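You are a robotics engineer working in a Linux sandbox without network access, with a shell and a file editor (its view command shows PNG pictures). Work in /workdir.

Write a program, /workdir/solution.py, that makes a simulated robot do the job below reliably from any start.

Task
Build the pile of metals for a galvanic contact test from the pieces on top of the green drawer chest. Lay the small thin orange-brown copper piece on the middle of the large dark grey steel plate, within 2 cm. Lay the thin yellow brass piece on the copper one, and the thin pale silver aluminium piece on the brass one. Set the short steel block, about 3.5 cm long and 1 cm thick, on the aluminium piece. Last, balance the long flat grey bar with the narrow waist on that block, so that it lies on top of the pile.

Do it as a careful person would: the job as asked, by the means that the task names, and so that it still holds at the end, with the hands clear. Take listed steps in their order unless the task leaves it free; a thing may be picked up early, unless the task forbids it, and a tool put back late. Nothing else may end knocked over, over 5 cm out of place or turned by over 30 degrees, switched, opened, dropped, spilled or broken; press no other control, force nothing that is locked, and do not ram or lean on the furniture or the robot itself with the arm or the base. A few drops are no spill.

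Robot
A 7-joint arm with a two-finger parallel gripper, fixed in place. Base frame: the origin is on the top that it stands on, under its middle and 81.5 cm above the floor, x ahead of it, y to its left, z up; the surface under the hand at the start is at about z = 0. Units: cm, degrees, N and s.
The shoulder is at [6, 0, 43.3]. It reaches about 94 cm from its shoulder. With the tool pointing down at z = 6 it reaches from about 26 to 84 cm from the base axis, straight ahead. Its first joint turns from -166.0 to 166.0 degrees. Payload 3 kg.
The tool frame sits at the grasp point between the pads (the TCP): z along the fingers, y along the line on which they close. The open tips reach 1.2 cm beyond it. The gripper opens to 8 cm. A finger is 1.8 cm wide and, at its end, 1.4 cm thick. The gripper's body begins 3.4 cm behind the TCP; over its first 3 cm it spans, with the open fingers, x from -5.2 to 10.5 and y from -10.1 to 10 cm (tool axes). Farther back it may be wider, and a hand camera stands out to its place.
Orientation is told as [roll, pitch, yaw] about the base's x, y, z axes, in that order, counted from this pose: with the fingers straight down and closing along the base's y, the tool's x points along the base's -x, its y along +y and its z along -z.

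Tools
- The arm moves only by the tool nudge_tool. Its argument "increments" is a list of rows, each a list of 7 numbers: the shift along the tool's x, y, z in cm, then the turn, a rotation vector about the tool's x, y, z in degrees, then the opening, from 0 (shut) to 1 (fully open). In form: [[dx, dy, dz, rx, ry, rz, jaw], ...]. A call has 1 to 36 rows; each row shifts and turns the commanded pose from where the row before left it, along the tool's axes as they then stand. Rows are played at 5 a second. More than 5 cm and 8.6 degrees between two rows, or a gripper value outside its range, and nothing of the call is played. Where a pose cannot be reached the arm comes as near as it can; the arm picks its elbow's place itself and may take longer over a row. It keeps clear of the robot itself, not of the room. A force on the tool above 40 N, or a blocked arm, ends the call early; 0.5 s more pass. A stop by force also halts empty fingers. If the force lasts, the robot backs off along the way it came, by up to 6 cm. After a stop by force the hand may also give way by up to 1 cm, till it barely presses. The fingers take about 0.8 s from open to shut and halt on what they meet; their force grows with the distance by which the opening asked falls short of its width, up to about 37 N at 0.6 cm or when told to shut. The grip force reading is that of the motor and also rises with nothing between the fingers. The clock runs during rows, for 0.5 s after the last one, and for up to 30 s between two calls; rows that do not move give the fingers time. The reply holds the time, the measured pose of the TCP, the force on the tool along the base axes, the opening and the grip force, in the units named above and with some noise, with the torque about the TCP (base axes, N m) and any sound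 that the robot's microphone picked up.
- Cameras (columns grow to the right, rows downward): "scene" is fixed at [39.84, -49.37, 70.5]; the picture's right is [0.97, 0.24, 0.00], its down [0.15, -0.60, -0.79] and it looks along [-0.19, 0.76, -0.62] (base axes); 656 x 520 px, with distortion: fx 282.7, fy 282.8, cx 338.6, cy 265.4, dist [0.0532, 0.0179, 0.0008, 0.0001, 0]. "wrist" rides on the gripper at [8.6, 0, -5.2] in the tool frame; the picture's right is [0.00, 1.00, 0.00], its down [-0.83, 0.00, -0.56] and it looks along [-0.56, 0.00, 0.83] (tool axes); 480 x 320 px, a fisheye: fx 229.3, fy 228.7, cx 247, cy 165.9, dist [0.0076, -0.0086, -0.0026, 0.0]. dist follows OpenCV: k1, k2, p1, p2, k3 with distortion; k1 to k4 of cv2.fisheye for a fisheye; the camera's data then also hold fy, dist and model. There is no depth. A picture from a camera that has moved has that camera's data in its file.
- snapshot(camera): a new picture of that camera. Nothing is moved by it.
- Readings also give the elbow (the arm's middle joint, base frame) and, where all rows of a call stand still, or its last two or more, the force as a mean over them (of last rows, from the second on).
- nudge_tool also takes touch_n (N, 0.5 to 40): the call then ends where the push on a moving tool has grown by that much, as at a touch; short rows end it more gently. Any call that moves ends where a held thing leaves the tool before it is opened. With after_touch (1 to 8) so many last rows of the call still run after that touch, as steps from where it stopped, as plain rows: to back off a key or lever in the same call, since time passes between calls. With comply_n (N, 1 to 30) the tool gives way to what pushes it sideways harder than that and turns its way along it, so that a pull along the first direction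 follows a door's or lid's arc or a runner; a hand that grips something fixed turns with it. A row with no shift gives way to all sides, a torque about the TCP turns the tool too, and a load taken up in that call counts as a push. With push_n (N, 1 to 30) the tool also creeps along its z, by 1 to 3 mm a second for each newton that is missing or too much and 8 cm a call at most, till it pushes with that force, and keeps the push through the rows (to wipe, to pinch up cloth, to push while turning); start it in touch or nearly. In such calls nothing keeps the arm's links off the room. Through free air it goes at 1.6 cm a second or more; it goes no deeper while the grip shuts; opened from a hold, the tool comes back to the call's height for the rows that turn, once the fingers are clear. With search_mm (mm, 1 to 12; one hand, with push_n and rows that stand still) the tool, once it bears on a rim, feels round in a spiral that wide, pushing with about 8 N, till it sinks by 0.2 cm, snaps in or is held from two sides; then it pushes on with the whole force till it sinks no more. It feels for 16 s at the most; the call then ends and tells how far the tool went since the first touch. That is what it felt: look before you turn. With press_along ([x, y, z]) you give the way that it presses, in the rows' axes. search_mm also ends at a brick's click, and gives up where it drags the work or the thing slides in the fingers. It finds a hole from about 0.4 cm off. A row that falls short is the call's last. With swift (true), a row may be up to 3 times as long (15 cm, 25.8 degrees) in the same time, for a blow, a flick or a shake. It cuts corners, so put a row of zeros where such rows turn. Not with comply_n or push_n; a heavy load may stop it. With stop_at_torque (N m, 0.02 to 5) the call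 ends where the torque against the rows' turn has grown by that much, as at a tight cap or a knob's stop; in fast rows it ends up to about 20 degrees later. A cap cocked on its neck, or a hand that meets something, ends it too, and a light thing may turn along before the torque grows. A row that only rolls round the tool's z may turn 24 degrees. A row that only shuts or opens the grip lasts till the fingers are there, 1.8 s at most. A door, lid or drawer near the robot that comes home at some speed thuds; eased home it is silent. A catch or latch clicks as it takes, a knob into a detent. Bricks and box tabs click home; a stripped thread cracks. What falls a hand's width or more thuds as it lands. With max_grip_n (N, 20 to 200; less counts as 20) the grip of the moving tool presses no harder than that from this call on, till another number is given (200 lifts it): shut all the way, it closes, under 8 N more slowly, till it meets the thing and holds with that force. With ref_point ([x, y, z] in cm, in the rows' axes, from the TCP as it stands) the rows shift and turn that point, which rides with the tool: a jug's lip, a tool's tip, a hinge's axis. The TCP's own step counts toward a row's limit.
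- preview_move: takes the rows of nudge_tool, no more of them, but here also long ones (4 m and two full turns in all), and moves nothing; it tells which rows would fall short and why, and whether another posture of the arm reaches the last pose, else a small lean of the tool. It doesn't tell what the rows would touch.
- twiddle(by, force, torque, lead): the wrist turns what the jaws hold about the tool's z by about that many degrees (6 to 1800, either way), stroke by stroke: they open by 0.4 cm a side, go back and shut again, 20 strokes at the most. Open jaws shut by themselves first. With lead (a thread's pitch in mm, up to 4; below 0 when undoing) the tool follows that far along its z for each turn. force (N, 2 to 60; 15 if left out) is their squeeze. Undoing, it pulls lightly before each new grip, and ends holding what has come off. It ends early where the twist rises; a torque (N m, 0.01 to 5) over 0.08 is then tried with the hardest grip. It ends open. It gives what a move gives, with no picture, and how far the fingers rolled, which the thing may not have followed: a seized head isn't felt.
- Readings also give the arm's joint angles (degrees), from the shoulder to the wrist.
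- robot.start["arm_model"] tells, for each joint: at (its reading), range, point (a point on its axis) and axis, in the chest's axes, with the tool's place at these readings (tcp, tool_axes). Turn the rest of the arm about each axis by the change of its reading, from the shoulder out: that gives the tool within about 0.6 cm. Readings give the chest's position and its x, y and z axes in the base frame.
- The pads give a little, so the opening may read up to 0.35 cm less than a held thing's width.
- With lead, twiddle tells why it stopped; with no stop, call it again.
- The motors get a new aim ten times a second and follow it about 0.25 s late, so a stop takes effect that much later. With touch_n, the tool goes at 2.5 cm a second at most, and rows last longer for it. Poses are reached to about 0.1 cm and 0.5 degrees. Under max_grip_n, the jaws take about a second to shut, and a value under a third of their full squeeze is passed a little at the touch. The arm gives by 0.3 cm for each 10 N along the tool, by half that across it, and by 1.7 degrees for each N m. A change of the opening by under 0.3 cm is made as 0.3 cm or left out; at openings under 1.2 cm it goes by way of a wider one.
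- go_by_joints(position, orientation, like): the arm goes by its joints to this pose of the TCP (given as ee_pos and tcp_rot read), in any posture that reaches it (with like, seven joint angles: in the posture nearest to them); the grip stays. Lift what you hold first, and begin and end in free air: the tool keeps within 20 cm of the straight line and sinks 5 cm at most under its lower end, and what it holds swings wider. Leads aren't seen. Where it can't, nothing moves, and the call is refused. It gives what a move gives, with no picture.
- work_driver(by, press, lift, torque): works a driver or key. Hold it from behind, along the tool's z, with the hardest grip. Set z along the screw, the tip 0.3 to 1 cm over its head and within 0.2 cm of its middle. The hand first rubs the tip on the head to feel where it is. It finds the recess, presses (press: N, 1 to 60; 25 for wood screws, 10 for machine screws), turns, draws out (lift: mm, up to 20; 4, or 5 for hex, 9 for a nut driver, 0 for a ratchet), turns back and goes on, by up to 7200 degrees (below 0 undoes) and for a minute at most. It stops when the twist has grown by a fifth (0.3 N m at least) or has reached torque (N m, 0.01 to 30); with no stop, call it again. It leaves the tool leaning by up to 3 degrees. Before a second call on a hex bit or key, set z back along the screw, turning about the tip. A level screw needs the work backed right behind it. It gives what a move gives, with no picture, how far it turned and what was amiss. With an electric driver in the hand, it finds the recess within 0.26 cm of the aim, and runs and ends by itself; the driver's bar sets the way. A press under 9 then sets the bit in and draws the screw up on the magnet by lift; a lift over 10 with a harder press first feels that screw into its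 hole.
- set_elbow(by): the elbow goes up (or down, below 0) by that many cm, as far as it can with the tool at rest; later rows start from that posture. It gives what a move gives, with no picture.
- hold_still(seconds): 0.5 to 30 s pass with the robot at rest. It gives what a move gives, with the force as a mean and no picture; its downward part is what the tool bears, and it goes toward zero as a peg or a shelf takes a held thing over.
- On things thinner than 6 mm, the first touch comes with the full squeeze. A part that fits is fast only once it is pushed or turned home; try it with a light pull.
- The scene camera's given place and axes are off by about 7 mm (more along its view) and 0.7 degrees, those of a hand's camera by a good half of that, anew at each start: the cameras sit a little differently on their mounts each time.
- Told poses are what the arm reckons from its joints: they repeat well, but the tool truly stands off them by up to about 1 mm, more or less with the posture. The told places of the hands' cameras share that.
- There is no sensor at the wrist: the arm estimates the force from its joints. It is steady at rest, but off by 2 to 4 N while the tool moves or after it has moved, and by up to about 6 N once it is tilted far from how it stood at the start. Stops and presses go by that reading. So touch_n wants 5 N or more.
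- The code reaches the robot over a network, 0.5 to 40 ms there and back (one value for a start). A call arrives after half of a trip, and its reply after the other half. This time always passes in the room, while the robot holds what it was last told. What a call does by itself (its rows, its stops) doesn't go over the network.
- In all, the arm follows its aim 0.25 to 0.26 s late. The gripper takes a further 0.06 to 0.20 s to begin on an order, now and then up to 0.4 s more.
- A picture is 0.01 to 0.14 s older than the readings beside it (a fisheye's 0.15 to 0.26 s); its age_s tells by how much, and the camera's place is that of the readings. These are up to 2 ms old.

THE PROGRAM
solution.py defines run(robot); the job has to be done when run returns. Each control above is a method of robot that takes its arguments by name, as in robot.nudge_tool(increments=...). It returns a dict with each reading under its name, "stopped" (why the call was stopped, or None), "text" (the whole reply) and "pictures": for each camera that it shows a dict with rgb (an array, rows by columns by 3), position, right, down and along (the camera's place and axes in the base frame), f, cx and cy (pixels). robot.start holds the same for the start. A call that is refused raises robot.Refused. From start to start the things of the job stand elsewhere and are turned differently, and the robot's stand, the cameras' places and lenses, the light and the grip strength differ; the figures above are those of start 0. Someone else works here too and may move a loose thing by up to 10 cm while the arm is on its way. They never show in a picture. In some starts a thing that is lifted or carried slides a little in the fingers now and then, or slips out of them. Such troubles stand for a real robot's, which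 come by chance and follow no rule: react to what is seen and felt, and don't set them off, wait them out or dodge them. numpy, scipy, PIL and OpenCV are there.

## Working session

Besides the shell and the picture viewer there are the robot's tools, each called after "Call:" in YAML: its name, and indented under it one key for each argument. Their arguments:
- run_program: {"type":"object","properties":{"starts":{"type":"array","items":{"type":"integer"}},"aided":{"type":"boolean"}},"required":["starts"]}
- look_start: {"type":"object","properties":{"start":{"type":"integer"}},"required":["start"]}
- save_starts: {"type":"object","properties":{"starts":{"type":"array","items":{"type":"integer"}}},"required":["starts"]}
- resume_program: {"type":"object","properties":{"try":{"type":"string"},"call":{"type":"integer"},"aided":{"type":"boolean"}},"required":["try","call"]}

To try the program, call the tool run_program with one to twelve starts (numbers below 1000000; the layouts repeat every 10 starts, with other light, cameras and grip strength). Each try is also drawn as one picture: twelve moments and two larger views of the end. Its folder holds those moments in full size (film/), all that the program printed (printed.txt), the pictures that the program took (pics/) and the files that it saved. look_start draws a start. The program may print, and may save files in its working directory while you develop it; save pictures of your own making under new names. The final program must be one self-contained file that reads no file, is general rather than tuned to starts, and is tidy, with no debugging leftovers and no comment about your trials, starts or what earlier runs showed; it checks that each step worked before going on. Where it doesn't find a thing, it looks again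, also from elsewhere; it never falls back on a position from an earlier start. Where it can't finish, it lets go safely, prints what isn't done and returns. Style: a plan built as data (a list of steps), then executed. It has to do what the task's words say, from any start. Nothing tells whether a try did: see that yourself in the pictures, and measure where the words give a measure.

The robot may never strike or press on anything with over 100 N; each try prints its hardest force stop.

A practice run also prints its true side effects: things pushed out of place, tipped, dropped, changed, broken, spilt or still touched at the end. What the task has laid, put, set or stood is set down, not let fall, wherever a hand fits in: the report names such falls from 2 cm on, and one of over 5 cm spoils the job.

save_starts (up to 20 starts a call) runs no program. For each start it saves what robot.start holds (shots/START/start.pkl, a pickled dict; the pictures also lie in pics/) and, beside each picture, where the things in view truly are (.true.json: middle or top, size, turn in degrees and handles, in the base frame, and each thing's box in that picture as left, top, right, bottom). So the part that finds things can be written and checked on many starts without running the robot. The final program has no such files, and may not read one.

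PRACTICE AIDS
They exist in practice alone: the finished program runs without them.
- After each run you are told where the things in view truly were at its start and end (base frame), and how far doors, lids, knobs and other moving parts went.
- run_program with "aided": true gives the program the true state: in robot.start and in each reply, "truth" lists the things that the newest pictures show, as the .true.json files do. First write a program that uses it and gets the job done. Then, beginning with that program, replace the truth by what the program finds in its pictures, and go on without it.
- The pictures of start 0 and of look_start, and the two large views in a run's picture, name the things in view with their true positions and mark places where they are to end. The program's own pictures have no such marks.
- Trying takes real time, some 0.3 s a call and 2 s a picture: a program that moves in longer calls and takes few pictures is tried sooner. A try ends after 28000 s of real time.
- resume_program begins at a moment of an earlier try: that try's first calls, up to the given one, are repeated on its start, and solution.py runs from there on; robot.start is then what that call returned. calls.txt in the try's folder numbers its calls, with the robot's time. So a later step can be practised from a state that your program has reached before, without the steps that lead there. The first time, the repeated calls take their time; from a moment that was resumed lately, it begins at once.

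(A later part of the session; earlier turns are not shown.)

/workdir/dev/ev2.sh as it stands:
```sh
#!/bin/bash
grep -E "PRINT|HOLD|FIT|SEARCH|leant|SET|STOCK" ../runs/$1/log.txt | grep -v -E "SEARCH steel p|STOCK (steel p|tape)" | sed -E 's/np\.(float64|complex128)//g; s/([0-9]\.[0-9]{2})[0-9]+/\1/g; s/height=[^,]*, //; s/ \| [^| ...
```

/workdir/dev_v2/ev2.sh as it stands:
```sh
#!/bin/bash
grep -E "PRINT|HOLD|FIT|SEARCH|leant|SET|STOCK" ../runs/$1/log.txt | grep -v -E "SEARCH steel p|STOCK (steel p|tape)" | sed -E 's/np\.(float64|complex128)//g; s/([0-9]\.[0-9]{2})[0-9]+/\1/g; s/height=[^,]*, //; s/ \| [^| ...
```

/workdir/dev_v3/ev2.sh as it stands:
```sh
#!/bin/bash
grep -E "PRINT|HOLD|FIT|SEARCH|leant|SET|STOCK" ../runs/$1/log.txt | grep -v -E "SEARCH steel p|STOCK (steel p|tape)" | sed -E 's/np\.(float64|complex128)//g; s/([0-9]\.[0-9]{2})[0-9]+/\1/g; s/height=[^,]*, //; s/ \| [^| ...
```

Call:
run_program:
  starts: [400,401,403,404,405,406,407,408,409,414,416,417]

```text
start 400: the program ran to its end; ended at 469 s after 355 calls; force stops 0; side effects: none; picture: runs/034_start400/film.png
truly, at the start (base frame, cm): copper coupon middle [48.1, 35.9, 0.2], turned -45.0 degrees; mould base plate middle [8.6, 35.6, 0.4], turned -3.0 degrees; brass coupon middle [36.3, 20.1, 0.2], turned -119.0 degrees; aluminium coupon middle [26.6, 9.1, 0.2], turned -99.0 degrees; gauge block middle [15.2, 45.6, 0.5], turned 49.0 degrees; tensile bar middle [34.1, 44.6, 0.2], turned 142.0 degrees; specimen archive drawer A2 middle [46.3, 39.4, -11.1], slid to 0.0 (shut 0.0, open 33.5); tape measure middle [24.4, 48.2, 3.3], turned 144.0 degrees
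truly, at the end (base frame, cm): mould base plate middle [8.6, 35.6, 0.4], turned -3.0 degrees; aluminium coupon middle [8.7, 35.5, 1.5], turned 177.0 degrees; tensile bar middle [8.7, 35.4, 2.9], turned 177.0 degrees; tape measure middle [24.4, 48.2, 3.3], turned 144.0 degrees; specimen archive drawer A2 middle [46.3, 39.4, -11.1], slid to 0.0 (shut 0.0, open 33.5)
truly, parts that move: specimen archive drawer A2 slides from 0 (shut) to 335 (open) mm: 0 at the start, 0 to 0 on the way, 0 at the end; specimen archive drawer A1 slides from 0 (shut) to 335 (open) mm: 0 at the start, 0 to 0 on the way, 0 at the end; specimen archive drawer A4 slides from 0 (shut) to 335 (open) mm: 0 at the start, 0 to 0 on the way, 0 at the end; specimen archive drawer A3 slides from 0 (shut) to 335 (open) mm: 0 at the start, 0 to 0 on the way, 0 at the end; specimen archive drawer A5 slides from 0 (shut) to 335 (open) mm: 0 at the start, 0 to 0 on the way, 0 at the end
The copper piece lies on the steel plate.
The brass piece lies on the copper piece.
Looking again: stopped in row 6: the held thing left the tool; the commanded pose is now the measured one.
The aluminium piece lies on the brass piece.
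Looking again: the steel block needs a better grip.
The steel block lies on the aluminium piece.
The flat bar lies on the steel block.

start 401: the program ran to its end; ended at 301 s after 236 calls; force stops 0; side effects: none; picture: runs/034_start401/film.png
truly, at the start (base frame, cm): copper coupon middle [34.4, -8.3, 0.2], turned -90.0 degrees; mould base plate middle [52.5, 16.8, 0.4], turned 171.0 degrees; brass coupon middle [46.0, -8.8, 0.2], turned -146.0 degrees; aluminium coupon middle [35.7, 12.1, 0.2], turned -32.0 degrees; gauge block middle [25.7, -5.1, 0.5], turned 143.0 degrees; tensile bar middle [63.4, -7.8, 0.2], turned -46.0 degrees
truly, at the end (base frame, cm): mould base plate middle [52.5, 16.8, 0.4], turned 171.0 degrees; brass coupon middle [52.6, 16.7, 1.2], turned -100.0 degrees; aluminium coupon middle [52.6, 16.8, 1.5], turned -100.0 degrees; gauge block middle [52.7, 16.9, 2.2], turned 80.0 degrees; tensile bar middle [52.5, 16.7, 2.9], turned 79.0 degrees; tape measure middle [72.6, -12.7, 3.3], turned -43.0 degrees; specimen archive drawer A2 middle [60.6, -4.9, -11.1], slid to 0.0 (shut 0.0, open 33.5)
truly, parts that move: specimen archive drawer A2 slides from 0 (shut) to 335 (open) mm: 0 at the start, 0 to 0 on the way, 0 at the end; specimen archive drawer A4 slides from 0 (shut) to 335 (open) mm: 0 at the start, 0 to 0 on the way, 0 at the end; specimen archive drawer A1 slides from 0 (shut) to 335 (open) mm: 0 at the start, 0 to 0 on the way, 0 at the end; specimen archive drawer A3 slides from 0 (shut) to 335 (open) mm: 0 at the start, 0 to 0 on the way, 0 at the end; specimen archive drawer A5 slides from 0 (shut) to 335 (open) mm: 0 at the start, 0 to 0 on the way, 0 at the end; specimen archive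 drawer A6 slides from 0 (shut) to 335 (open) mm: 0 at the start, 0 to 0 on the way, 0 at the end
The copper piece lies on the steel plate.
The brass piece lies on the copper piece.
The aluminium piece lies on the brass piece.
The steel block lies on the aluminium piece.
The flat bar lies on the steel block.

start 403: the program ran to its end; ended at 389 s after 311 calls; force stops 0; side effects: none; picture: runs/034_start403/film.png
truly, at the start (base frame, cm): copper coupon middle [45.7, -10.3, 0.2], turned -90.0 degrees; mould base plate middle [29.6, 9.7, 0.4], turned -17.0 degrees; brass coupon middle [30.1, -9.2, 0.2], turned -75.0 degrees; aluminium coupon middle [27.6, -1.6, 0.2], turned 3.0 degrees; gauge block middle [49.8, 24.8, 0.5], turned 45.0 degrees; tensile bar middle [60.9, 18.6, 0.2], turned 37.0 degrees
truly, at the end (base frame, cm): mould base plate middle [29.6, 9.7, 0.4], turned -17.0 degrees; aluminium coupon middle [29.8, 9.6, 1.5], turned 2.0 degrees; gauge block middle [29.9, 9.4, 2.2], turned 2.0 degrees; tensile bar middle [29.8, 9.4, 2.9], turned 3.0 degrees; tape measure middle [67.0, 27.0, 3.3], turned 39.0 degrees; specimen archive drawer A2 middle [60.6, 0.1, -11.1], slid to 0.0 (shut 0.0, open 33.5)
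truly, parts that move: specimen archive drawer A2 slides from 0 (shut) to 335 (open) mm: 0 at the start, 0 to 0 on the way, 0 at the end; specimen archive drawer A1 slides from 0 (shut) to 335 (open) mm: 0 at the start, 0 to 0 on the way, 0 at the end; specimen archive drawer A3 slides from 0 (shut) to 335 (open) mm: 0 at the start, 0 to 0 on the way, 0 at the end; specimen archive drawer A4 slides from 0 (shut) to 335 (open) mm: 0 at the start, 0 to 0 on the way, 0 at the end; specimen archive drawer A6 slides from 0 (shut) to 335 (open) mm: 0 at the start, 0 to 0 on the way, 0 at the end; specimen archive drawer A5 slides from 0 (shut) to 335 (open) mm: 0 at the start, 0 to 0 on the way, 0 at the end
The copper piece lies on the steel plate.
The brass piece lies on the copper piece.
The aluminium piece lies on the brass piece.
Looking again: stopped in row 4: the held thing left the tool; the commanded pose is now the measured one.
The steel block lies on the aluminium piece.
The flat bar lies on the steel block.

start 404: the program ran to its end; ended at 442 s after 359 calls; force stops 0; side effects: none; picture: runs/034_start404/film.png
truly, at the start (base frame, cm): copper coupon middle [37.6, -11.2, 0.2], turned -90.0 degrees; mould base plate middle [43.6, 20.9, 0.4], turned -147.0 degrees; brass coupon middle [29.0, -15.6, 0.2], turned 134.0 degrees; aluminium coupon middle [26.9, -1.6, 0.2], turned 146.0 degrees; gauge block middle [27.0, 22.1, 0.5], turned -166.0 degrees; tensile bar middle [51.5, -4.9, 0.2], turned 161.0 degrees; tape measure middle [41.1, -4.7, 3.3], turned 164.0 degrees; specimen archive drawer A2 middle [60.6, -4.9, -11.1], slid to 0.0 (shut 0.0, open 33.5)
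truly, at the end (base frame, cm): mould base plate middle [43.6, 20.9, 0.4], turned -147.0 degrees; aluminium coupon middle [43.7, 21.0, 1.5], turned 104.0 degrees; gauge block middle [43.8, 20.9, 2.2], turned -164.0 degrees; tensile bar middle [43.6, 21.1, 2.9], turned 60.0 degrees; tape measure middle [41.1, -4.7, 3.3], turned 164.0 degrees; specimen archive drawer A2 middle [60.6, -4.9, -11.1], slid to 0.0 (shut 0.0, open 33.5)
truly, parts that move: specimen archive drawer A2 slides from 0 (shut) to 335 (open) mm: 0 at the start, 0 to 0 on the way, 0 at the end; specimen archive drawer A4 slides from 0 (shut) to 335 (open) mm: 0 at the start, 0 to 0 on the way, 0 at the end; specimen archive drawer A1 slides from 0 (shut) to 335 (open) mm: 0 at the start, 0 to 0 on the way, 0 at the end; specimen archive drawer A3 slides from 0 (shut) to 335 (open) mm: 0 at the start, 0 to 0 on the way, 0 at the end; specimen archive drawer A6 slides from 0 (shut) to 335 (open) mm: 0 at the start, 0 to 0 on the way, 0 at the end; specimen archive drawer A5 slides from 0 (shut) to 335 (open) mm: 0 at the start, 0 to 0 on the way, 0 at the end
Looking again: stopped in row 5: the held thing left the tool; the commanded pose is now the measured one.
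The copper piece lies on the steel plate.
The brass piece lies on the copper piece.
The aluminium piece lies on the brass piece.
The steel block lies on the aluminium piece.
The flat bar lies on the steel block.

start 405: the program ran to its end; ended at 417 s after 329 calls; force stops 0; side effects: none; picture: runs/034_start405/film.png
truly, at the start (base frame, cm): copper coupon middle [59.2, 49.4, 0.2], turned -45.0 degrees; mould base plate middle [32.1, 45.7, 0.4], turned 90.0 degrees; brass coupon middle [24.1, 17.5, 0.2], turned -96.0 degrees; aluminium coupon middle [21.6, 38.1, 0.2], turned 32.0 degrees; gauge block middle [10.6, 19.9, 0.5], turned -131.0 degrees; tensile bar middle [39.4, 61.7, 0.2], turned 163.0 degrees; specimen archive drawer A2 middle [46.3, 39.4, -11.1], slid to 0.0 (shut 0.0, open 33.5)
truly, at the end (base frame, cm): copper coupon middle [32.3, 45.7, 0.9], turned -90.0 degrees; mould base plate middle [32.1, 45.7, 0.4], turned 90.0 degrees; brass coupon middle [32.2, 45.8, 1.2], turned -90.0 degrees; aluminium coupon middle [32.1, 45.6, 1.5], turned 90.0 degrees; gauge block middle [32.3, 45.4, 2.2], turned -89.0 degrees; tensile bar middle [32.3, 45.6, 2.9], turned 90.0 degrees; tape measure middle [29.0, 61.6, 3.3], turned 166.0 degrees; specimen archive drawer A2 middle [46.3, 39.4, -11.1], slid to 0.0 (shut 0.0, open 33.5)
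truly, parts that move: specimen archive drawer A2 slides from 0 (shut) to 335 (open) mm: 0 at the start, 0 to 0 on the way, 0 at the end; specimen archive drawer A1 slides from 0 (shut) to 335 (open) mm: 0 at the start, 0 to 0 on the way, 0 at the end
The copper piece lies on the steel plate.
The brass piece lies on the copper piece.
The aluminium piece lies on the brass piece.
Looking again: the steel block needs a better grip.
The steel block lies on the aluminium piece.
The flat bar lies on the steel block.

start 406: the program ran to its end; ended at 423 s after 345 calls; force stops 0; side effects: none; picture: runs/034_start406/film.png
truly, at the start (base frame, cm): copper coupon middle [74.2, -8.8, 0.2], turned -90.0 degrees; mould base plate middle [50.7, -11.0, 0.4], turned -1.0 degrees; brass coupon middle [25.7, 2.4, 0.2], turned -34.0 degrees; aluminium coupon middle [27.6, 8.4, 0.2], turned 9.0 degrees; gauge block middle [35.4, 1.8, 0.5], turned 17.0 degrees; tensile bar middle [73.1, 13.6, 0.2], turned 57.0 degrees; specimen archive drawer A2 middle [60.6, -4.9, -11.1], slid to 0.0 (shut 0.0, open 33.5)
truly, at the end (base frame, cm): copper coupon middle [50.8, -11.0, 0.9], turned 179.0 degrees; mould base plate middle [50.7, -11.0, 0.4], turned -1.0 degrees; brass coupon middle [50.9, -11.0, 1.2], turned -1.0 degrees; aluminium coupon middle [50.9, -11.0, 1.5], turned -1.0 degrees; gauge block middle [50.8, -11.0, 2.2], turned -1.0 degrees; tensile bar middle [50.4, -11.0, 2.9], turned -1.0 degrees; tape measure middle [75.8, 23.6, 3.3], turned 59.0 degrees; specimen archive drawer A2 middle [60.6, -4.9, -11.1], slid to 0.0 (shut 0.0, open 33.5)
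truly, parts that move: specimen archive drawer A2 slides from 0 (shut) to 335 (open) mm: 0 at the start, 0 to 0 on the way, 0 at the end; specimen archive drawer A4 slides from 0 (shut) to 335 (open) mm: 0 at the start, 0 to 0 on the way, 0 at the end; specimen archive drawer A6 slides from 0 (shut) to 335 (open) mm: 0 at the start, 0 to 0 on the way, 0 at the end; specimen archive drawer A1 slides from 0 (shut) to 335 (open) mm: 0 at the start, 0 to 0 on the way, 0 at the end; specimen archive drawer A3 slides from 0 (shut) to 335 (open) mm: 0 at the start, 0 to 0 on the way, 0 at the end; specimen archive drawer A5 slides from 0 (shut) to 335 (open) mm: 0 at the start, 0 to 0 on the way, 0 at the end
The copper piece lies on the steel plate.
Looking again: stopped in row 6: the held thing left the tool; the commanded pose is now the measured one.
The brass piece lies on the copper piece.
Looking again: stopped in row 3: the held thing left the tool; the commanded pose is now the measured one.
The steel block lies on the aluminium piece.
The flat bar lies on the steel block.

start 407: the program ran to its end; ended at 703 s after 608 calls; force stops 0; side effects: none; picture: runs/034_start407/film.png
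truly, at the start (base frame, cm): copper coupon middle [50.6, -56.1, 0.2], turned -135.0 degrees; mould base plate middle [40.7, -20.8, 0.4], turned 142.0 degrees; brass coupon middle [5.2, -21.8, 0.2], turned -145.0 degrees; aluminium coupon middle [14.7, -34.6, 0.2], turned -140.0 degrees; gauge block middle [33.7, -32.0, 0.5], turned 168.0 degrees; tensile bar middle [54.8, -40.4, 0.2], turned 147.0 degrees; tape measure middle [44.8, -37.6, 3.3], turned 149.0 degrees; wiring sheet middle [56.0, 23.6, 31.9], its own corners [[60.7, 41.1, 32.1], [38.1, 22.4, 30.0], [51.8, 6.6, 28.5], [74.1, 25.0, 32.3]], 100% lying open
truly, at the end (base frame, cm): mould base plate middle [40.7, -20.8, 0.4], turned 142.0 degrees; aluminium coupon middle [40.8, -21.0, 1.5], turned 145.0 degrees; gauge block middle [40.8, -21.0, 2.2], turned 144.0 degrees; tensile bar middle [40.7, -21.0, 2.9], turned 143.0 degrees; tape measure middle [44.8, -37.6, 3.3], turned 149.0 degrees; specimen archive drawer A2 middle [39.4, -46.3, -11.1], slid to 0.0 (shut 0.0, open 33.5)
truly, parts that move: specimen archive drawer A2 slides from 0 (shut) to 335 (open) mm: 0 at the start, 0 to 0 on the way, 0 at the end; specimen archive drawer A4 slides from 0 (shut) to 335 (open) mm: 0 at the start, 0 to 0 on the way, 0 at the end; specimen archive drawer A1 slides from 0 (shut) to 335 (open) mm: 0 at the start, 0 to 0 on the way, 0 at the end; specimen archive drawer A6 slides from 0 (shut) to 335 (open) mm: 0 at the start, 0 to 0 on the way, 0 at the end; specimen archive drawer A3 slides from 0 (shut) to 335 (open) mm: 0 at the start, 0 to 0 on the way, 0 at the end; specimen archive drawer A5 slides from 0 (shut) to 335 (open) mm: 0 at the start, 0 to 0 on the way, 0 at the end
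Looking again: stopped in row 9: the held thing left the tool; the commanded pose is now the measured one.
Looking again: stopped in row 8: the held thing left the tool; the commanded pose is now the measured one.
The copper piece lies on the steel plate.
Looking again: stopped in row 14: the held thing left the tool; the commanded pose is now the measured one.
The brass piece lies on the copper piece.
The aluminium piece lies on the brass piece.
The steel block lies on the aluminium piece.
Looking again: stopped in row 3: the held thing left the tool; the commanded pose is now the measured one.
Looking again: the flat bar needs a better grip.
The flat bar lies on the steel block.

start 408: the program ran to its end; ended at 523 s after 417 calls; force stops 0; side effects: none; picture: runs/034_start408/film.png
truly, at the start (base frame, cm): copper coupon middle [59.0, 45.2, 0.2], turned -45.0 degrees; mould base plate middle [23.5, 39.0, 0.4], turned -146.0 degrees; brass coupon middle [43.0, 25.8, 0.2], turned -173.0 degrees; aluminium coupon middle [27.8, 3.6, 0.2], turned -92.0 degrees; gauge block middle [34.7, 27.0, 0.5], turned 176.0 degrees; tensile bar middle [44.3, 64.7, 0.2], turned -2.0 degrees
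truly, at the end (base frame, cm): copper coupon middle [23.6, 38.8, 0.9], turned -146.0 degrees; mould base plate middle [23.5, 39.0, 0.4], turned -146.0 degrees; brass coupon middle [23.6, 38.5, 1.2], turned -147.0 degrees; aluminium coupon middle [23.9, 38.3, 1.5], turned 34.0 degrees; gauge block middle [23.7, 38.4, 2.2], turned 34.0 degrees; tensile bar middle [23.6, 38.2, 2.9], turned 34.0 degrees; specimen archive drawer A2 middle [46.3, 39.4, -11.1], slid to 0.0 (shut 0.0, open 33.5); tape measure middle [54.4, 67.4, 3.3], turned 0.0 degrees
truly, parts that move: specimen archive drawer A2 slides from 0 (shut) to 335 (open) mm: 0 at the start, 0 to 0 on the way, 0 at the end; specimen archive drawer A4 slides from 0 (shut) to 335 (open) mm: 0 at the start, 0 to 0 on the way, 0 at the end; specimen archive drawer A1 slides from 0 (shut) to 335 (open) mm: 0 at the start, 0 to 0 on the way, 0 at the end; specimen archive drawer A6 slides from 0 (shut) to 335 (open) mm: 0 at the start, 0 to 0 on the way, 0 at the end; specimen archive drawer A3 slides from 0 (shut) to 335 (open) mm: 0 at the start, 0 to 0 on the way, 0 at the end; specimen archive drawer A5 slides from 0 (shut) to 335 (open) mm: 0 at the start, 0 to 0 on the way, 0 at the end
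The copper piece lies on the steel plate.
Looking again: the fingers did not close on the brass piece.
Looking again: stopped in row 15: the held thing left the tool; the commanded pose is now the measured one.
The aluminium piece lies on the brass piece.
The steel block lies on the aluminium piece.
Looking again: stopped in row 4: the held thing left the tool; the commanded pose is now the measured one.
The flat bar lies on the steel block.

start 409: the program ran to its end; ended at 965 s after 835 calls; force stops 0; side effects: none; picture: runs/034_start409/film.png
truly, at the start (base frame, cm): copper coupon middle [39.9, -61.4, 0.2], turned -135.0 degrees; mould base plate middle [30.9, -47.0, 0.4], turned 171.0 degrees; brass coupon middle [30.8, -24.2, 0.2], turned -165.0 degrees; aluminium coupon middle [15.1, -18.8, 0.2], turned -21.0 degrees; gauge block middle [24.3, -6.9, 0.5], turned 75.0 degrees; tensile bar middle [38.0, -31.4, 0.2], turned -178.0 degrees; tape measure middle [28.2, -34.8, 3.3], turned -176.0 degrees; specimen archive drawer A2 middle [39.4, -46.3, -11.1], slid to 0.0 (shut 0.0, open 33.5); specimen archive drawer A4 middle [39.4, -46.3, -22.5], slid to 0.0 (shut 0.0, open 33.5)
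truly, at the end (base frame, cm): copper coupon middle [31.2, -47.4, 0.9], turned -102.0 degrees; mould base plate middle [31.4, -47.4, 0.4], turned 168.0 degrees; brass coupon middle [31.1, -47.4, 1.2], turned -102.0 degrees; aluminium coupon middle [31.1, -47.4, 1.5], turned 78.0 degrees; gauge block middle [31.2, -47.4, 2.2], turned 78.0 degrees; tensile bar middle [31.1, -47.4, 2.9], turned 76.0 degrees; tape measure middle [28.2, -34.8, 3.3], turned -176.0 degrees; specimen archive drawer A2 middle [39.4, -46.3, -11.1], slid to 0.0 (shut 0.0, open 33.5)
truly, parts that move: specimen archive drawer A2 slides from 0 (shut) to 335 (open) mm: 0 at the start, 0 to 0 on the way, 0 at the end; specimen archive drawer A4 slides from 0 (shut) to 335 (open) mm: 0 at the start, 0 to 0 on the way, 0 at the end; specimen archive drawer A6 slides from 0 (shut) to 335 (open) mm: 0 at the start, 0 to 0 on the way, 0 at the end; specimen archive drawer A1 slides from 0 (shut) to 335 (open) mm: 0 at the start, 0 to 0 on the way, 0 at the end; specimen archive drawer A3 slides from 0 (shut) to 335 (open) mm: 0 at the start, 0 to 0 on the way, 0 at the end; specimen archive drawer A5 slides from 0 (shut) to 335 (open) mm: 0 at the start, 0 to 0 on the way, 0 at the end
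The copper piece lies on the steel plate.
Looking again: stopped in row 4: the held thing left the tool; the commanded pose is now the measured one.
Looking again: the brass piece slipped out of the fingers.
Looking again: the brass piece is no longer where it was.
Looking again: stopped in row 4: the held thing left the tool; the commanded pose is now the measured one.
Looking again: stopped in row 10: the held thing left the tool; the commanded pose is now the measured one.
Looking again: the brass piece needs a better grip.
The brass piece lies on the copper piece.
The aluminium piece lies on the brass piece.
Looking again: the steel block needs a better grip.
Looking again: the held thing left the tool; the commanded pose is now the measured one.
Looking again: the steel block needs a better grip.
Looking again: stopped in row 4: the held thing left the tool; the commanded pose is now the measured one.
The steel block lies on the aluminium piece.
The flat bar lies on the steel block.

start 414: the program ran to its end; ended at 597 s after 485 calls; force stops 0; side effects: none; picture: runs/034_start414/film.png
truly, at the start (base frame, cm): copper coupon middle [37.6, -11.2, 0.2], turned -90.0 degrees; mould base plate middle [43.6, 20.9, 0.4], turned -147.0 degrees; brass coupon middle [29.0, -15.6, 0.2], turned 134.0 degrees; aluminium coupon middle [26.9, -1.6, 0.2], turned 146.0 degrees; gauge block middle [27.0, 22.1, 0.5], turned -166.0 degrees; tensile bar middle [51.5, -4.9, 0.2], turned 161.0 degrees; tape measure middle [41.1, -4.7, 3.3], turned 164.0 degrees
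truly, at the end (base frame, cm): copper coupon middle [43.8, 20.8, 0.9], turned -77.0 degrees; mould base plate middle [43.6, 20.9, 0.4], turned -147.0 degrees; aluminium coupon middle [43.7, 21.0, 1.5], turned -78.0 degrees; gauge block middle [43.8, 20.8, 2.2], turned -168.0 degrees; tensile bar middle [43.7, 20.7, 2.9], turned 56.0 degrees; tape measure middle [41.1, -4.7, 3.3], turned 164.0 degrees; specimen archive drawer A2 middle [60.6, -4.8, -11.1], slid to 0.0 (shut 0.0, open 33.5)
truly, parts that move: specimen archive drawer A2 slides from 0 (shut) to 335 (open) mm: 0 at the start, 0 to 0 on the way, 0 at the end; specimen archive drawer A4 slides from 0 (shut) to 335 (open) mm: 0 at the start, 0 to 0 on the way, 0 at the end; specimen archive drawer A1 slides from 0 (shut) to 335 (open) mm: 0 at the start, 0 to 0 on the way, 0 at the end; specimen archive drawer A3 slides from 0 (shut) to 335 (open) mm: 0 at the start, 0 to 0 on the way, 0 at the end; specimen archive drawer A6 slides from 0 (shut) to 335 (open) mm: 0 at the start, 0 to 0 on the way, 0 at the end; specimen archive drawer A5 slides from 0 (shut) to 335 (open) mm: 0 at the start, 0 to 0 on the way, 0 at the end
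Looking again: the forearm does not get clear of the wall.
The copper piece lies on the steel plate.
The brass piece lies on the copper piece.
Looking again: the fingers did not close on the aluminium piece.
Looking again: the forearm does not get clear of the wall.
The aluminium piece lies on the brass piece.
The steel block lies on the aluminium piece.
The flat bar lies on the steel block.

start 416: the program ran to its end; ended at 287 s after 227 calls; force stops 0; side effects: none; picture: runs/034_start416/film.png
truly, at the start (base frame, cm): copper coupon middle [74.2, -8.8, 0.2], turned -90.0 degrees; mould base plate middle [50.7, -11.0, 0.4], turned -1.0 degrees; brass coupon middle [25.7, 2.4, 0.2], turned -34.0 degrees; aluminium coupon middle [27.6, 8.4, 0.2], turned 9.0 degrees; gauge block middle [35.4, 1.8, 0.5], turned 17.0 degrees; tensile bar middle [73.1, 13.6, 0.2], turned 57.0 degrees
truly, at the end (base frame, cm): mould base plate middle [50.7, -11.0, 0.4], turned -1.0 degrees; aluminium coupon middle [50.5, -10.9, 1.5], turned -1.0 degrees; gauge block middle [50.6, -10.9, 2.2], turned -1.0 degrees; tensile bar middle [50.7, -10.9, 2.9], turned 0.0 degrees; tape measure middle [75.8, 23.6, 3.3], turned 59.0 degrees; specimen archive drawer A2 middle [60.6, -4.9, -11.1], slid to 0.0 (shut 0.0, open 33.5)
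truly, parts that move: specimen archive drawer A2 slides from 0 (shut) to 335 (open) mm: 0 at the start, 0 to 0 on the way, 0 at the end; specimen archive drawer A4 slides from 0 (shut) to 335 (open) mm: 0 at the start, 0 to 0 on the way, 0 at the end; specimen archive drawer A6 slides from 0 (shut) to 335 (open) mm: 0 at the start, 0 to 0 on the way, 0 at the end; specimen archive drawer A1 slides from 0 (shut) to 335 (open) mm: 0 at the start, 0 to 0 on the way, 0 at the end; specimen archive drawer A3 slides from 0 (shut) to 335 (open) mm: 0 at the start, 0 to 0 on the way, 0 at the end; specimen archive drawer A5 slides from 0 (shut) to 335 (open) mm: 0 at the start, 0 to 0 on the way, 0 at the end
The copper piece lies on the steel plate.
The brass piece lies on the copper piece.
The aluminium piece lies on the brass piece.
The steel block lies on the aluminium piece.
The flat bar lies on the steel block.

start 417: the program ran to its end; ended at 917 s after 779 calls; force stops 0; side effects: none; picture: runs/034_start417/film.png
truly, at the start (base frame, cm): copper coupon middle [50.6, -56.1, 0.2], turned -135.0 degrees; mould base plate middle [40.7, -20.8, 0.4], turned 142.0 degrees; brass coupon middle [5.2, -21.8, 0.2], turned -145.0 degrees; aluminium coupon middle [14.7, -34.6, 0.2], turned -140.0 degrees; gauge block middle [33.7, -32.0, 0.5], turned 169.0 degrees; tensile bar middle [54.8, -40.3, 0.2], turned 147.0 degrees; wiring sheet middle [56.0, 23.6, 31.9], its own corners [[60.7, 41.1, 32.1], [38.1, 22.4, 30.0], [51.8, 6.6, 28.5], [74.1, 25.0, 32.3]], 100% lying open; tape measure middle [44.8, -37.6, 3.3], turned 150.0 degrees
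truly, at the end (base frame, cm): mould base plate middle [40.7, -20.8, 0.4], turned 142.0 degrees; aluminium coupon middle [40.6, -20.9, 1.5], turned 141.0 degrees; gauge block middle [40.6, -20.9, 2.2], turned 141.0 degrees; tensile bar middle [40.7, -20.9, 2.9], turned 140.0 degrees; tape measure middle [44.8, -37.6, 3.3], turned 150.0 degrees; specimen archive drawer A2 middle [39.4, -46.3, -11.1], slid to 0.0 (shut 0.0, open 33.5)
truly, parts that move: specimen archive drawer A2 slides from 0 (shut) to 335 (open) mm: 0 at the start, 0 to 0 on the way, 0 at the end; specimen archive drawer A1 slides from 0 (shut) to 335 (open) mm: 0 at the start, 0 to 0 on the way, 0 at the end; specimen archive drawer A4 slides from 0 (shut) to 335 (open) mm: 0 at the start, 0 to 0 on the way, 0 at the end; specimen archive drawer A6 slides from 0 (shut) to 335 (open) mm: 0 at the start, 0 to 0 on the way, 0 at the end; specimen archive drawer A3 slides from 0 (shut) to 335 (open) mm: 0 at the start, 0 to 0 on the way, 0 at the end; specimen archive drawer A5 slides from 0 (shut) to 335 (open) mm: 0 at the start, 0 to 0 on the way, 0 at the end
Looking again: stopped in row 7: the held thing left the tool; the commanded pose is now the measured one.
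The copper piece lies on the steel plate.
Looking again: stopped in row 10: the held thing left the tool; the commanded pose is now the measured one.
Looking again: the brass piece slipped out of the fingers.
Looking again: stopped in row 10: the held thing left the tool; the commanded pose is now the measured one.
Looking again: the brass piece slipped out of the fingers.
The brass piece lies on the copper piece.
The aluminium piece lies on the brass piece.
The steel block lies on the aluminium piece.
Looking again: stopped in row 3: the held thing left the tool; the commanded pose is now the measured one.
Looking again: the flat bar needs a better grip.
Looking again: stopped in row 3: the held thing left the tool; the commanded pose is now the measured one.
Looking again: the flat bar needs a better grip.
The flat bar lies on the steel block.
```

```bash
cd /workdir/dev; ./ev2.sh 034_start409 150 | head -120
```

```text
   SEARCH flat ba(37.99 -31.40 y1.7 z0.00) 0.72 | flat ba(38.82 -31.37 y1.7 z0.00) 0.45
   SEARCH steel b(24.38 -6.94 y74.8 z0.00) 0.60 | steel b(23.15 -7.74 y-13.5 z0.00) 0.20
   SEARCH alumini(15.15 -18.79 y-20.9 z0.00) 0.78 | alumini(16.00 -19.12 y-21.4 z0.00) 0.31
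   SEARCH brass p(30.86 -24.18 y14.4 z0.00) 0.84 1.1s
   SEARCH copper (39.78 -61.39 y44.8 z0.00) 0.69
STOCK flat ba(37.99 -31.40 y1.7 z0.00) 
STOCK steel b(24.38 -6.94 y74.8 z0.00) 
STOCK alumini(15.15 -18.79 y-20.9 z0.00) 
STOCK brass p(30.86 -24.18 y14.4 z0.00) 
STOCK copper (39.78 -61.39 y44.8 z0.00) 
HOLD copper piece angle=0, tilt=0, offset=(0j), opening=(4.5), awkward=False) [0. 0. 3. 0. 0.]
   FIT copper (39.80 -61.30 y44.8 z0.00) score 0.88 orange moved 0.09 
HOLD copper piece angle=0, tilt=0, offset=(0j), opening=(4.5), awkward=False) [0. 0. 3. 0. 0.]
   FIT copper (30.89 -47.05 y80.5 z3.53) score 0.63 orange moved 0.14 
SET copper (30.88 -47.00 y81.1 z0.80)
   FIT copper (30.71 -47.00 y80.7 z0.80) score 0.88 orange moved 0.17 
PRINT The copper piece lies on the steel plate.
HOLD brass piece angle=270, tilt=0, offset=(0j), opening=(7.0), awkward=False) [0. 0. 3. 0. 0.]
   FIT brass p(30.87 -24.11 y14.4 z0.00) score 0.89 yellow moved 0.07 
HOLD brass piece angle=270, tilt=0, offset=(0j), opening=(7.0), awkward=False) [0. 0. 3. 0. 0.]
PRINT Looking again: stopped in row 4: the held thing left the tool; the commanded pose is now the measured one.
PRINT Looking again: the brass piece slipped out of the fingers.
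   SEARCH flat ba(37.99 -31.39 y1.7 z0.00) 0.73 0.1s
   SEARCH steel b(24.43 -6.93 y74.8 z0.00) 0.58 | steel b(24.43 -6.93 y74.4 z0.00) 0.58
   SEARCH alumini(15.16 -18.79 y-21.4 z0.00) 0.74 0.0s
   SEARCH brass p(30.91 -24.19 y14.4 z0.00) 0.83
   SEARCH copper (30.74 -47.02 y80.7 z0.80) 0.76 0.2s
STOCK flat ba(37.99 -31.39 y1.7 z0.00) 
STOCK steel b(24.43 -6.93 y74.8 z0.00) 
STOCK alumini(15.16 -18.79 y-21.4 z0.00) 
STOCK copper (30.74 -47.02 y80.7 z0.80) 
STOCK brass p(30.91 -24.19 y14.4 z0.00) 
   FIT copper (30.74 -47.07 y80.7 z0.80) score 0.83 orange moved 0.05 
HOLD brass piece angle=270, tilt=0, offset=(0j), opening=(7.0), awkward=False) [0. 0. 3. 0. 0.]
   FIT brass p(29.18 -23.12 y15.2 z0.00) score 0.10 grey moved 2.04 
   FIT brass p(28.87 -23.09 y15.7 z0.00) score 0.12 grey moved 2.32 
   FIT brass p(29.59 -23.42 y5.0 z0.00) score 0.10 grey moved 1.53 
PRINT Looking again: the brass piece is no longer where it was.
   SEARCH flat ba(37.99 -31.40 y1.7 z0.00) 0.72 0.1s
   SEARCH steel b(24.39 -6.93 y74.8 z0.00) 0.58 | steel b(24.40 -6.92 y74.8 z0.00) 0.58
   SEARCH alumini(15.15 -18.79 y-21.4 z0.00) 0.81 0.0s
   SEARCH brass p(26.69 -21.25 y14.4 z0.00) 0.82
   SEARCH copper (30.75 -47.04 y80.7 z0.80) 0.78 0.2s
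STOCK flat ba(37.99 -31.40 y1.7 z0.00) 
STOCK steel b(24.39 -6.93 y74.8 z0.00) 
STOCK alumini(15.15 -18.79 y-21.4 z0.00) 
STOCK copper (30.75 -47.04 y80.7 z0.80) 
STOCK brass p(26.69 -21.25 y14.4 z0.00) 
   FIT copper (30.74 -47.02 y80.7 z0.80) score 0.82 orange moved 0.02 
HOLD brass piece angle=0, tilt=0, offset=(0j), opening=(4.5), awkward=False) [0. 0. 3. 0. 0.]
   FIT brass p(26.59 -21.16 y14.4 z0.00) score 0.86 yellow moved 0.13 
HOLD brass piece angle=0, tilt=0, offset=(0j), opening=(4.5), awkward=False) [0. 0. 3. 0. 0.]
PRINT Looking again: stopped in row 4: the held thing left the tool; the commanded pose is now the measured one.
   SEARCH flat ba(37.99 -31.39 y1.7 z0.00) 0.71 0.1s
   SEARCH steel b(24.40 -6.95 y74.8 z0.00) 0.61 0.0s
   SEARCH alumini(15.14 -18.77 y-21.4 z0.00) 0.78 0.0s
   SEARCH brass p(26.42 -21.01 y12.1 z0.00) 0.80 0.8s
   SEARCH copper (30.74 -47.01 y80.7 z0.80) 0.79 0.2s
STOCK flat ba(37.99 -31.39 y1.7 z0.00) 
STOCK steel b(24.40 -6.95 y74.8 z0.00) 
STOCK alumini(15.14 -18.77 y-21.4 z0.00) 
STOCK copper (30.74 -47.01 y80.7 z0.80) 
STOCK brass p(26.42 -21.01 y12.1 z0.00) 
   FIT copper (30.73 -47.04 y80.7 z0.80) score 0.85 orange moved 0.03 
HOLD brass piece angle=0, tilt=0, offset=(0j), opening=(4.5), awkward=False) [0. 0. 3. 0. 0.]
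   FIT brass p(26.33 -20.95 y12.1 z0.00) score 0.85 yellow moved 0.11 
HOLD brass piece angle=0, tilt=0, offset=(0j), opening=(4.5), awkward=False) [0. 0. 3. 0. 0.]
PRINT Looking again: stopped in row 10: the held thing left the tool; the commanded pose is now the measured one.
   SEARCH flat ba(37.99 -31.40 y1.7 z0.00) 0.73 0.1s
   SEARCH steel b(24.42 -6.94 y74.4 z0.00) 0.60 | steel b(24.44 -6.95 y74.4 z0.00) 0.60
   SEARCH alumini(15.17 -18.78 y-20.9 z0.00) 0.75 0.0s
   SEARCH brass p(37.31 -42.75 y49.7 z0.76 sag0.78) 0.73 | brass p(37.36 -42.71 y50.2 z0.80) 0.40
   SEARCH copper (30.74 -47.02 y80.7 z0.80) 0.78 0.2s
STOCK flat ba(37.99 -31.40 y1.7 z0.00) 
STOCK steel b(24.42 -6.94 y74.4 z0.00) 
STOCK alumini(15.17 -18.78 y-20.9 z0.00) 
STOCK copper (30.74 -47.02 y80.7 z0.80) 
STOCK brass p(37.31 -42.75 y49.7 z0.76 sag0.78) 
   FIT copper (30.73 -47.07 y80.7 z0.80) score 0.84 orange moved 0.05 
HOLD brass piece angle=15, tilt=0, offset=(1.15-0.31j), opening=(5.70), awkward=True) [0. 0. 3. 0. 0.]
   FIT brass p(37.19 -42.79 y49.7 z0.76 sag0.78) score 0.79 yellow moved 0.13 
HOLD brass piece angle=15, tilt=0, offset=(1.15-0.31j), opening=(5.70), awkward=True) [0. 0. 3. 0. 0.]
PRINT Looking again: the brass piece needs a better grip.
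SET brass p(44.45 -41.65 y50.1 z0.00)
   SEARCH flat ba(37.99 -31.39 y1.7 z0.00) 0.72 0.1s
   SEARCH steel b(24.38 -6.93 y74.8 z0.00) 0.59 | steel b(24.37 -6.92 y74.4 z0.00) 0.59
   SEARCH alumini(15.14 -18.77 y-20.9 z0.00) 0.80 0.0s
   SEARCH brass p(44.36 -41.15 y63.4 z0.00) 0.79 0.0s
   SEARCH copper (31.10 -47.38 y77.9 z0.80) 0.77 0.3s
STOCK flat ba(37.99 -31.39 y1.7 z0.00) 
STOCK steel b(24.38 -6.93 y74.8 z0.00) 
STOCK alumini(15.14 -18.77 y-20.9 z0.00) 
STOCK copper (31.10 -47.38 y77.9 z0.80) 
STOCK brass p(44.36 -41.15 y63.4 z0.00) 
   FIT copper (31.08 -47.40 y77.9 z0.80) score 0.82 orange moved 0.03 
HOLD brass piece angle=0, tilt=0, offset=(0j), opening=(4.5), awkward=False) [0. 0. 3. 0. 0.]
   FIT brass p(44.27 -41.13 y64.8 z0.00) score 0.83 yellow moved 0.09 
HOLD brass piece angle=0, tilt=0, offset=(0j), opening=(4.5), awkward=False) [0. 0. 3. 0. 0.]
   FIT brass p(31.07 -47.47 y78.0 z3.61) score 0.73 yellow moved 0.12 
SET brass p(31.10 -47.38 y77.9 z1.10)
   FIT brass p(31.07 -47.40 y77.5 z1.10) score 0.92 yellow moved 0.04 
PRINT The brass piece lies on the copper piece.
HOLD aluminium piece angle=270, tilt=16, offset=(-0.48+0j), opening=(7.0), awkward=False) [0. 0. 3. 0. 0.]
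   FIT alumini(15.17 -18.77 y-20.9 z0.00) score 0.94 grey moved 0.03 
HOLD aluminium piece angle=270, tilt=16, offset=(-0.48+0j), opening=(7.0), awkward=False) [0. 0. 3. 0. 0.]
   FIT alumini(31.04 -47.32 y-281.5 z3.55) score 0.57 grey moved 0.13 
SET alumini(31.10 -47.38 y77.5 z1.40)
   FIT alumini(31.03 -47.28 y77.0 z1.40) score 0.83 grey moved 0.12 
PRINT The aluminium piece lies on the brass piece.
HOLD steel block angle=255, tilt=16, offset=(0.13+0j), opening=(5.74), awkward=True) [0. 0. 3. 0. 0.]
   FIT steel b(24.31 -6.83 y74.4 z0.00) score 0.84 grey moved 0.12 
HOLD steel block angle=255, tilt=16, offset=(0.13+0j), opening=(5.74), awkward=True) [0. 0. 3. 0. 0.]
PRINT Looking again: the steel block needs a better grip.
PRINT Looking again: the held thing left the tool; the commanded pose is now the measured one.
   SEARCH flat ba(37.99 -31.42 y1.7 z0.00) 0.71 0.1s
   SEARCH steel b(24.54 -6.83 y76.1 z0.00) 0.62 | steel b(31.47 -48.22 y68.5 z0.80) 0.27
   SEARCH alumini(31.08 -47.35 y77.5 z1.40) 0.81 0.3s
STOCK flat ba(37.99 -31.42 y1.7 z0.00) 
STOCK copper (31.10 -47.38 y77.9 z0.80) 
STOCK brass p(31.10 -47.38 y77.5 z1.10) 
```

View /workdir/runs/034_start409/film.png

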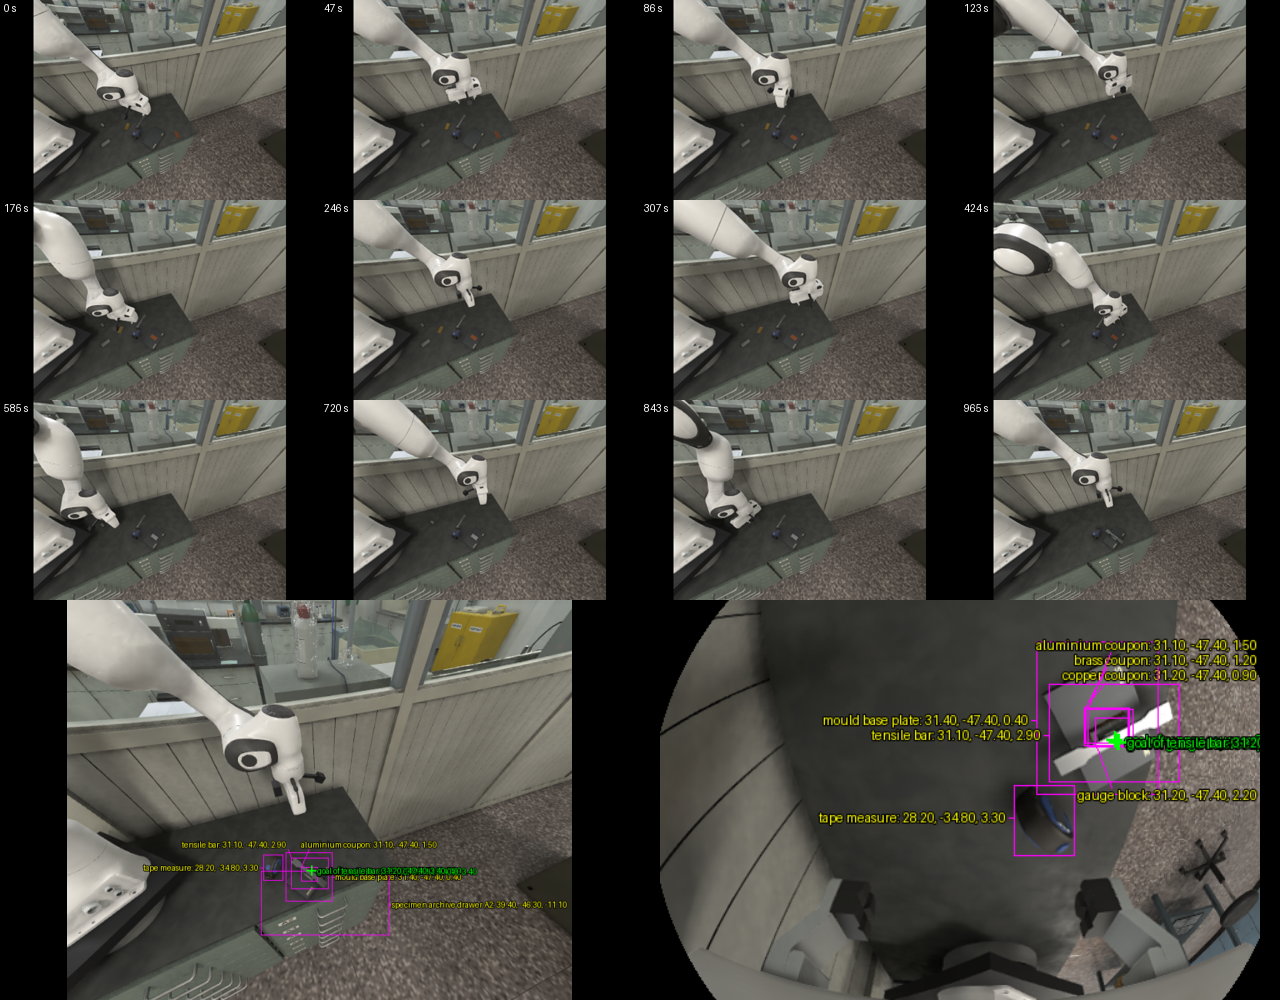

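```bash
cd /workdir/dev; for r in 409 417; do echo == $r; grep -B4 -E "PRINT.*(left the tool|slipped)" ../runs/034_start$r/log.txt | sed -E 's/\[[-0-9, ]*\] wall [-0-9.]*//' | cut -c1-150 | grep -v "^--" | grep -v PRINT| head -44; done
```

```text
== 409
75 nudge 1  [30.72, -24.13, 1.32] [-0.4, 0.1, -75.7] F [1.7, -0.2, 0.7] w 6.97 0.0   t 101.2  
76 nudge 2  [30.81, -24.11, 1.34] [-0.4, 0.1, -75.6] F [0.5, 1.1, 0.1] w 4.87 39.5   t 103.0  
77 nudge 2  [30.89, -24.05, 1.66] [0.1, 0.2, -75.6] F [1.1, 1.4, 0.1] w 4.87 39.0   t 103.9  
78 nudge 4  [30.8, -24.06, 4.33] [0.1, -0.4, -75.7] F [2.0, -0.2, -0.8] w 2.62 0.0   t 105.3 stopped in row 4: the held thing left the tool; the comma
79 nudge 2  [31.74, -20.4, 4.96] [0.2, 0.0, -75.6] F [1.2, -1.2, 0.2] w 0.0 28.9   t 106.3  
222 nudge 1  [26.65, -21.18, 1.35] [-0.2, 0.0, 14.4] F [0.2, 0.5, 0.3] w 4.49 0.1   t 263.2  
223 nudge 2  [26.64, -21.17, 1.34] [0.2, 0.1, 14.4] F [1.9, -0.2, 1.3] w 2.37 39.3   t 264.4  
224 nudge 2  [26.64, -21.16, 1.68] [0.2, 0.1, 14.4] F [0.3, -0.2, 0.6] w 2.37 39.4   t 265.3  
225 nudge 4  [26.53, -21.17, 4.26] [-0.2, -0.5, 14.4] F [0.5, -1.0, -0.7] w 0.0 30.6   t 266.7 stopped in row 4: the held thing left the tool; the com
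301 nudge 3  [49.31, -28.62, 4.43] [-0.2, 0.1, -31.8] F [-0.8, -0.7, -1.2] w 2.37 39.2   t 349.6  
302 nudge 3  [52.22, -32.85, 4.29] [0.1, 0.1, -28.3] F [-0.9, -0.7, 0.4] w 2.37 38.6   t 350.8  
303 nudge 3  [48.69, -35.18, 4.48] [0.0, 0.1, -10.0] F [0.7, 0.3, -1.2] w 2.37 39.4   t 351.9  
304 nudge 13  [35.25, -44.02, 4.69] [-0.2, 0.0, 58.2] F [-0.3, 0.7, -0.8] w 0.0 30.1   t 354.3 stopped in row 10: the held thing left the tool; the co
502 nudge 2  [24.12, -6.79, 1.88] [-0.2, 16.0, -30.5] F [1.4, 0.0, -0.5] w 3.61 38.8   t 597.3  
503 nudge 4  [24.24, -6.81, 4.47] [0.2, 16.2, -30.7] F [1.4, -1.9, -0.8] w 3.74 0.0   t 598.7  
504 go_by 0  [24.25, -6.81, 4.46] [0.2, 16.2, -30.7] F [1.3, -1.9, -0.8] w 0.0 25.1   t 599.3 the held thing left the tool; the commanded pose is now 
649 nudge 1  [28.92, -11.89, 1.34] [0.0, 0.0, 75.7] F [0.7, -0.3, 0.1] w 3.38 0.2   t 760.9  
650 nudge 2  [28.91, -11.88, 1.33] [0.0, 0.0, 76.0] F [0.6, 0.5, 0.5] w 1.3 39.6   t 762.2  
651 nudge 2  [28.92, -11.88, 1.67] [0.0, 0.0, 76.0] F [0.4, 0.1, -1.7] w 1.3 39.5   t 763.1  
652 nudge 4  [29.0, -11.88, 4.23] [0.0, 0.0, 75.5] F [1.1, -0.2, 0.0] w 0.0 30.4   t 764.4 stopped in row 4: the held thing left the tool; the command
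== 417
52 nudge 4  [50.5, -55.97, 4.29] [0.0, 0.0, 44.9] F [0.5, 2.5, -0.5] w 2.36 44.2   t 69.8  
53 nudge 3  [46.63, -52.53, 4.42] [0.1, -0.1, 35.7] F [0.2, 0.9, -1.1] w 2.36 43.9   t 71.3  
54 nudge 14  [27.43, -34.82, 4.5] [-0.2, 0.1, -9.9] F [1.0, 0.9, 0.0] w 2.36 43.5   t 74.7  
55 nudge 7  [29.69, -24.41, 4.78] [-0.3, 0.0, 17.3] F [0.2, 0.2, -0.4] w 0.0 34.2   t 76.4 stopped in row 7: the held thing left the tool; the command
146 nudge 2  [5.16, -21.69, 1.53] [-0.1, 16.0, -54.7] F [0.6, 0.3, 0.1] w 4.86 44.5   t 184.8  
147 nudge 2  [5.04, -21.71, 1.9] [-0.1, 16.0, -54.7] F [-0.5, -0.2, -1.4] w 4.86 43.8   t 185.7  
148 nudge 4  [5.03, -21.63, 4.39] [-0.1, 15.9, -55.2] F [-1.2, 1.6, -1.1] w 4.86 43.4   t 187.1  
149 nudge 18  [23.34, -21.11, 4.85] [-0.2, 16.1, -92.2] F [-1.0, 2.2, -1.3] w 2.01 0.0   t 189.4 stopped in row 10: the held thing left the tool; the 
150 nudge 1  [24.33, -21.74, 5.12] [-0.1, 16.1, -92.2] F [0.1, 1.6, 0.1] w 0.0 33.9   t 190.3  
225 nudge 2  [20.66, -20.83, 1.44] [0.0, 8.1, -75.9] F [0.1, 2.2, 0.4] w 4.86 43.5   t 271.8  
226 nudge 2  [20.74, -20.78, 1.79] [0.0, 8.1, -75.9] F [0.4, 1.6, -1.3] w 4.86 44.1   t 272.8  
227 nudge 4  [20.66, -20.81, 4.37] [0.2, 7.6, -75.8] F [0.6, 2.4, -2.2] w 4.86 44.4   t 274.1  
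228 nudge 10  [30.53, -20.97, 4.69] [0.3, 7.8, -12.0] F [-2.3, 1.0, -0.5] w 2.32 0.0   t 276.6 stopped in row 10: the held thing left the tool; the co
229 nudge 3  [25.3, -20.39, 5.08] [-0.1, 8.1, -12.0] F [-0.7, 1.7, 0.5] w 0.0 34.1   t 277.7  
409 nudge 2  [54.7, -40.29, 1.33] [0.0, -0.1, 147.1] F [-0.2, 0.8, -0.7] w 1.1 44.2   t 488.5  
410 nudge 2  [54.66, -40.42, 1.69] [0.1, 0.2, 146.7] F [-0.7, 1.7, -1.6] w 1.1 43.4   t 489.4  
411 nudge 4  [54.74, -40.3, 4.23] [-0.1, -0.2, 146.7] F [0.3, 0.5, -0.2] w 1.1 44.1   t 490.7  
412 nudge 3  [51.34, -35.72, 4.24] [-0.1, 0.0, 145.1] F [0.1, 1.8, 0.2] w 0.0 34.8   t 493.2 stopped in row 3: the held thing left the tool; the comma
558 nudge 2  [59.79, -40.29, 1.61] [0.0, 0.0, -36.8] F [-1.0, 1.4, -0.5] w 1.1 43.8   t 667.3  
559 nudge 4  [59.78, -40.4, 4.3] [0.0, 0.0, -36.8] F [-0.7, 1.5, -1.3] w 1.1 43.9   t 668.6  
560 nudge 3  [55.91, -36.52, 4.43] [0.2, 0.2, -37.4] F [-0.8, 0.4, 0.4] w 1.1 44.4   t 670.7  
561 nudge 3  [52.12, -32.61, 4.58] [-0.4, -0.1, -38.4] F [0.5, 2.8, 0.1] w 0.0 32.1   t 672.1 stopped in row 3: the held thing left the tool; the comm
```

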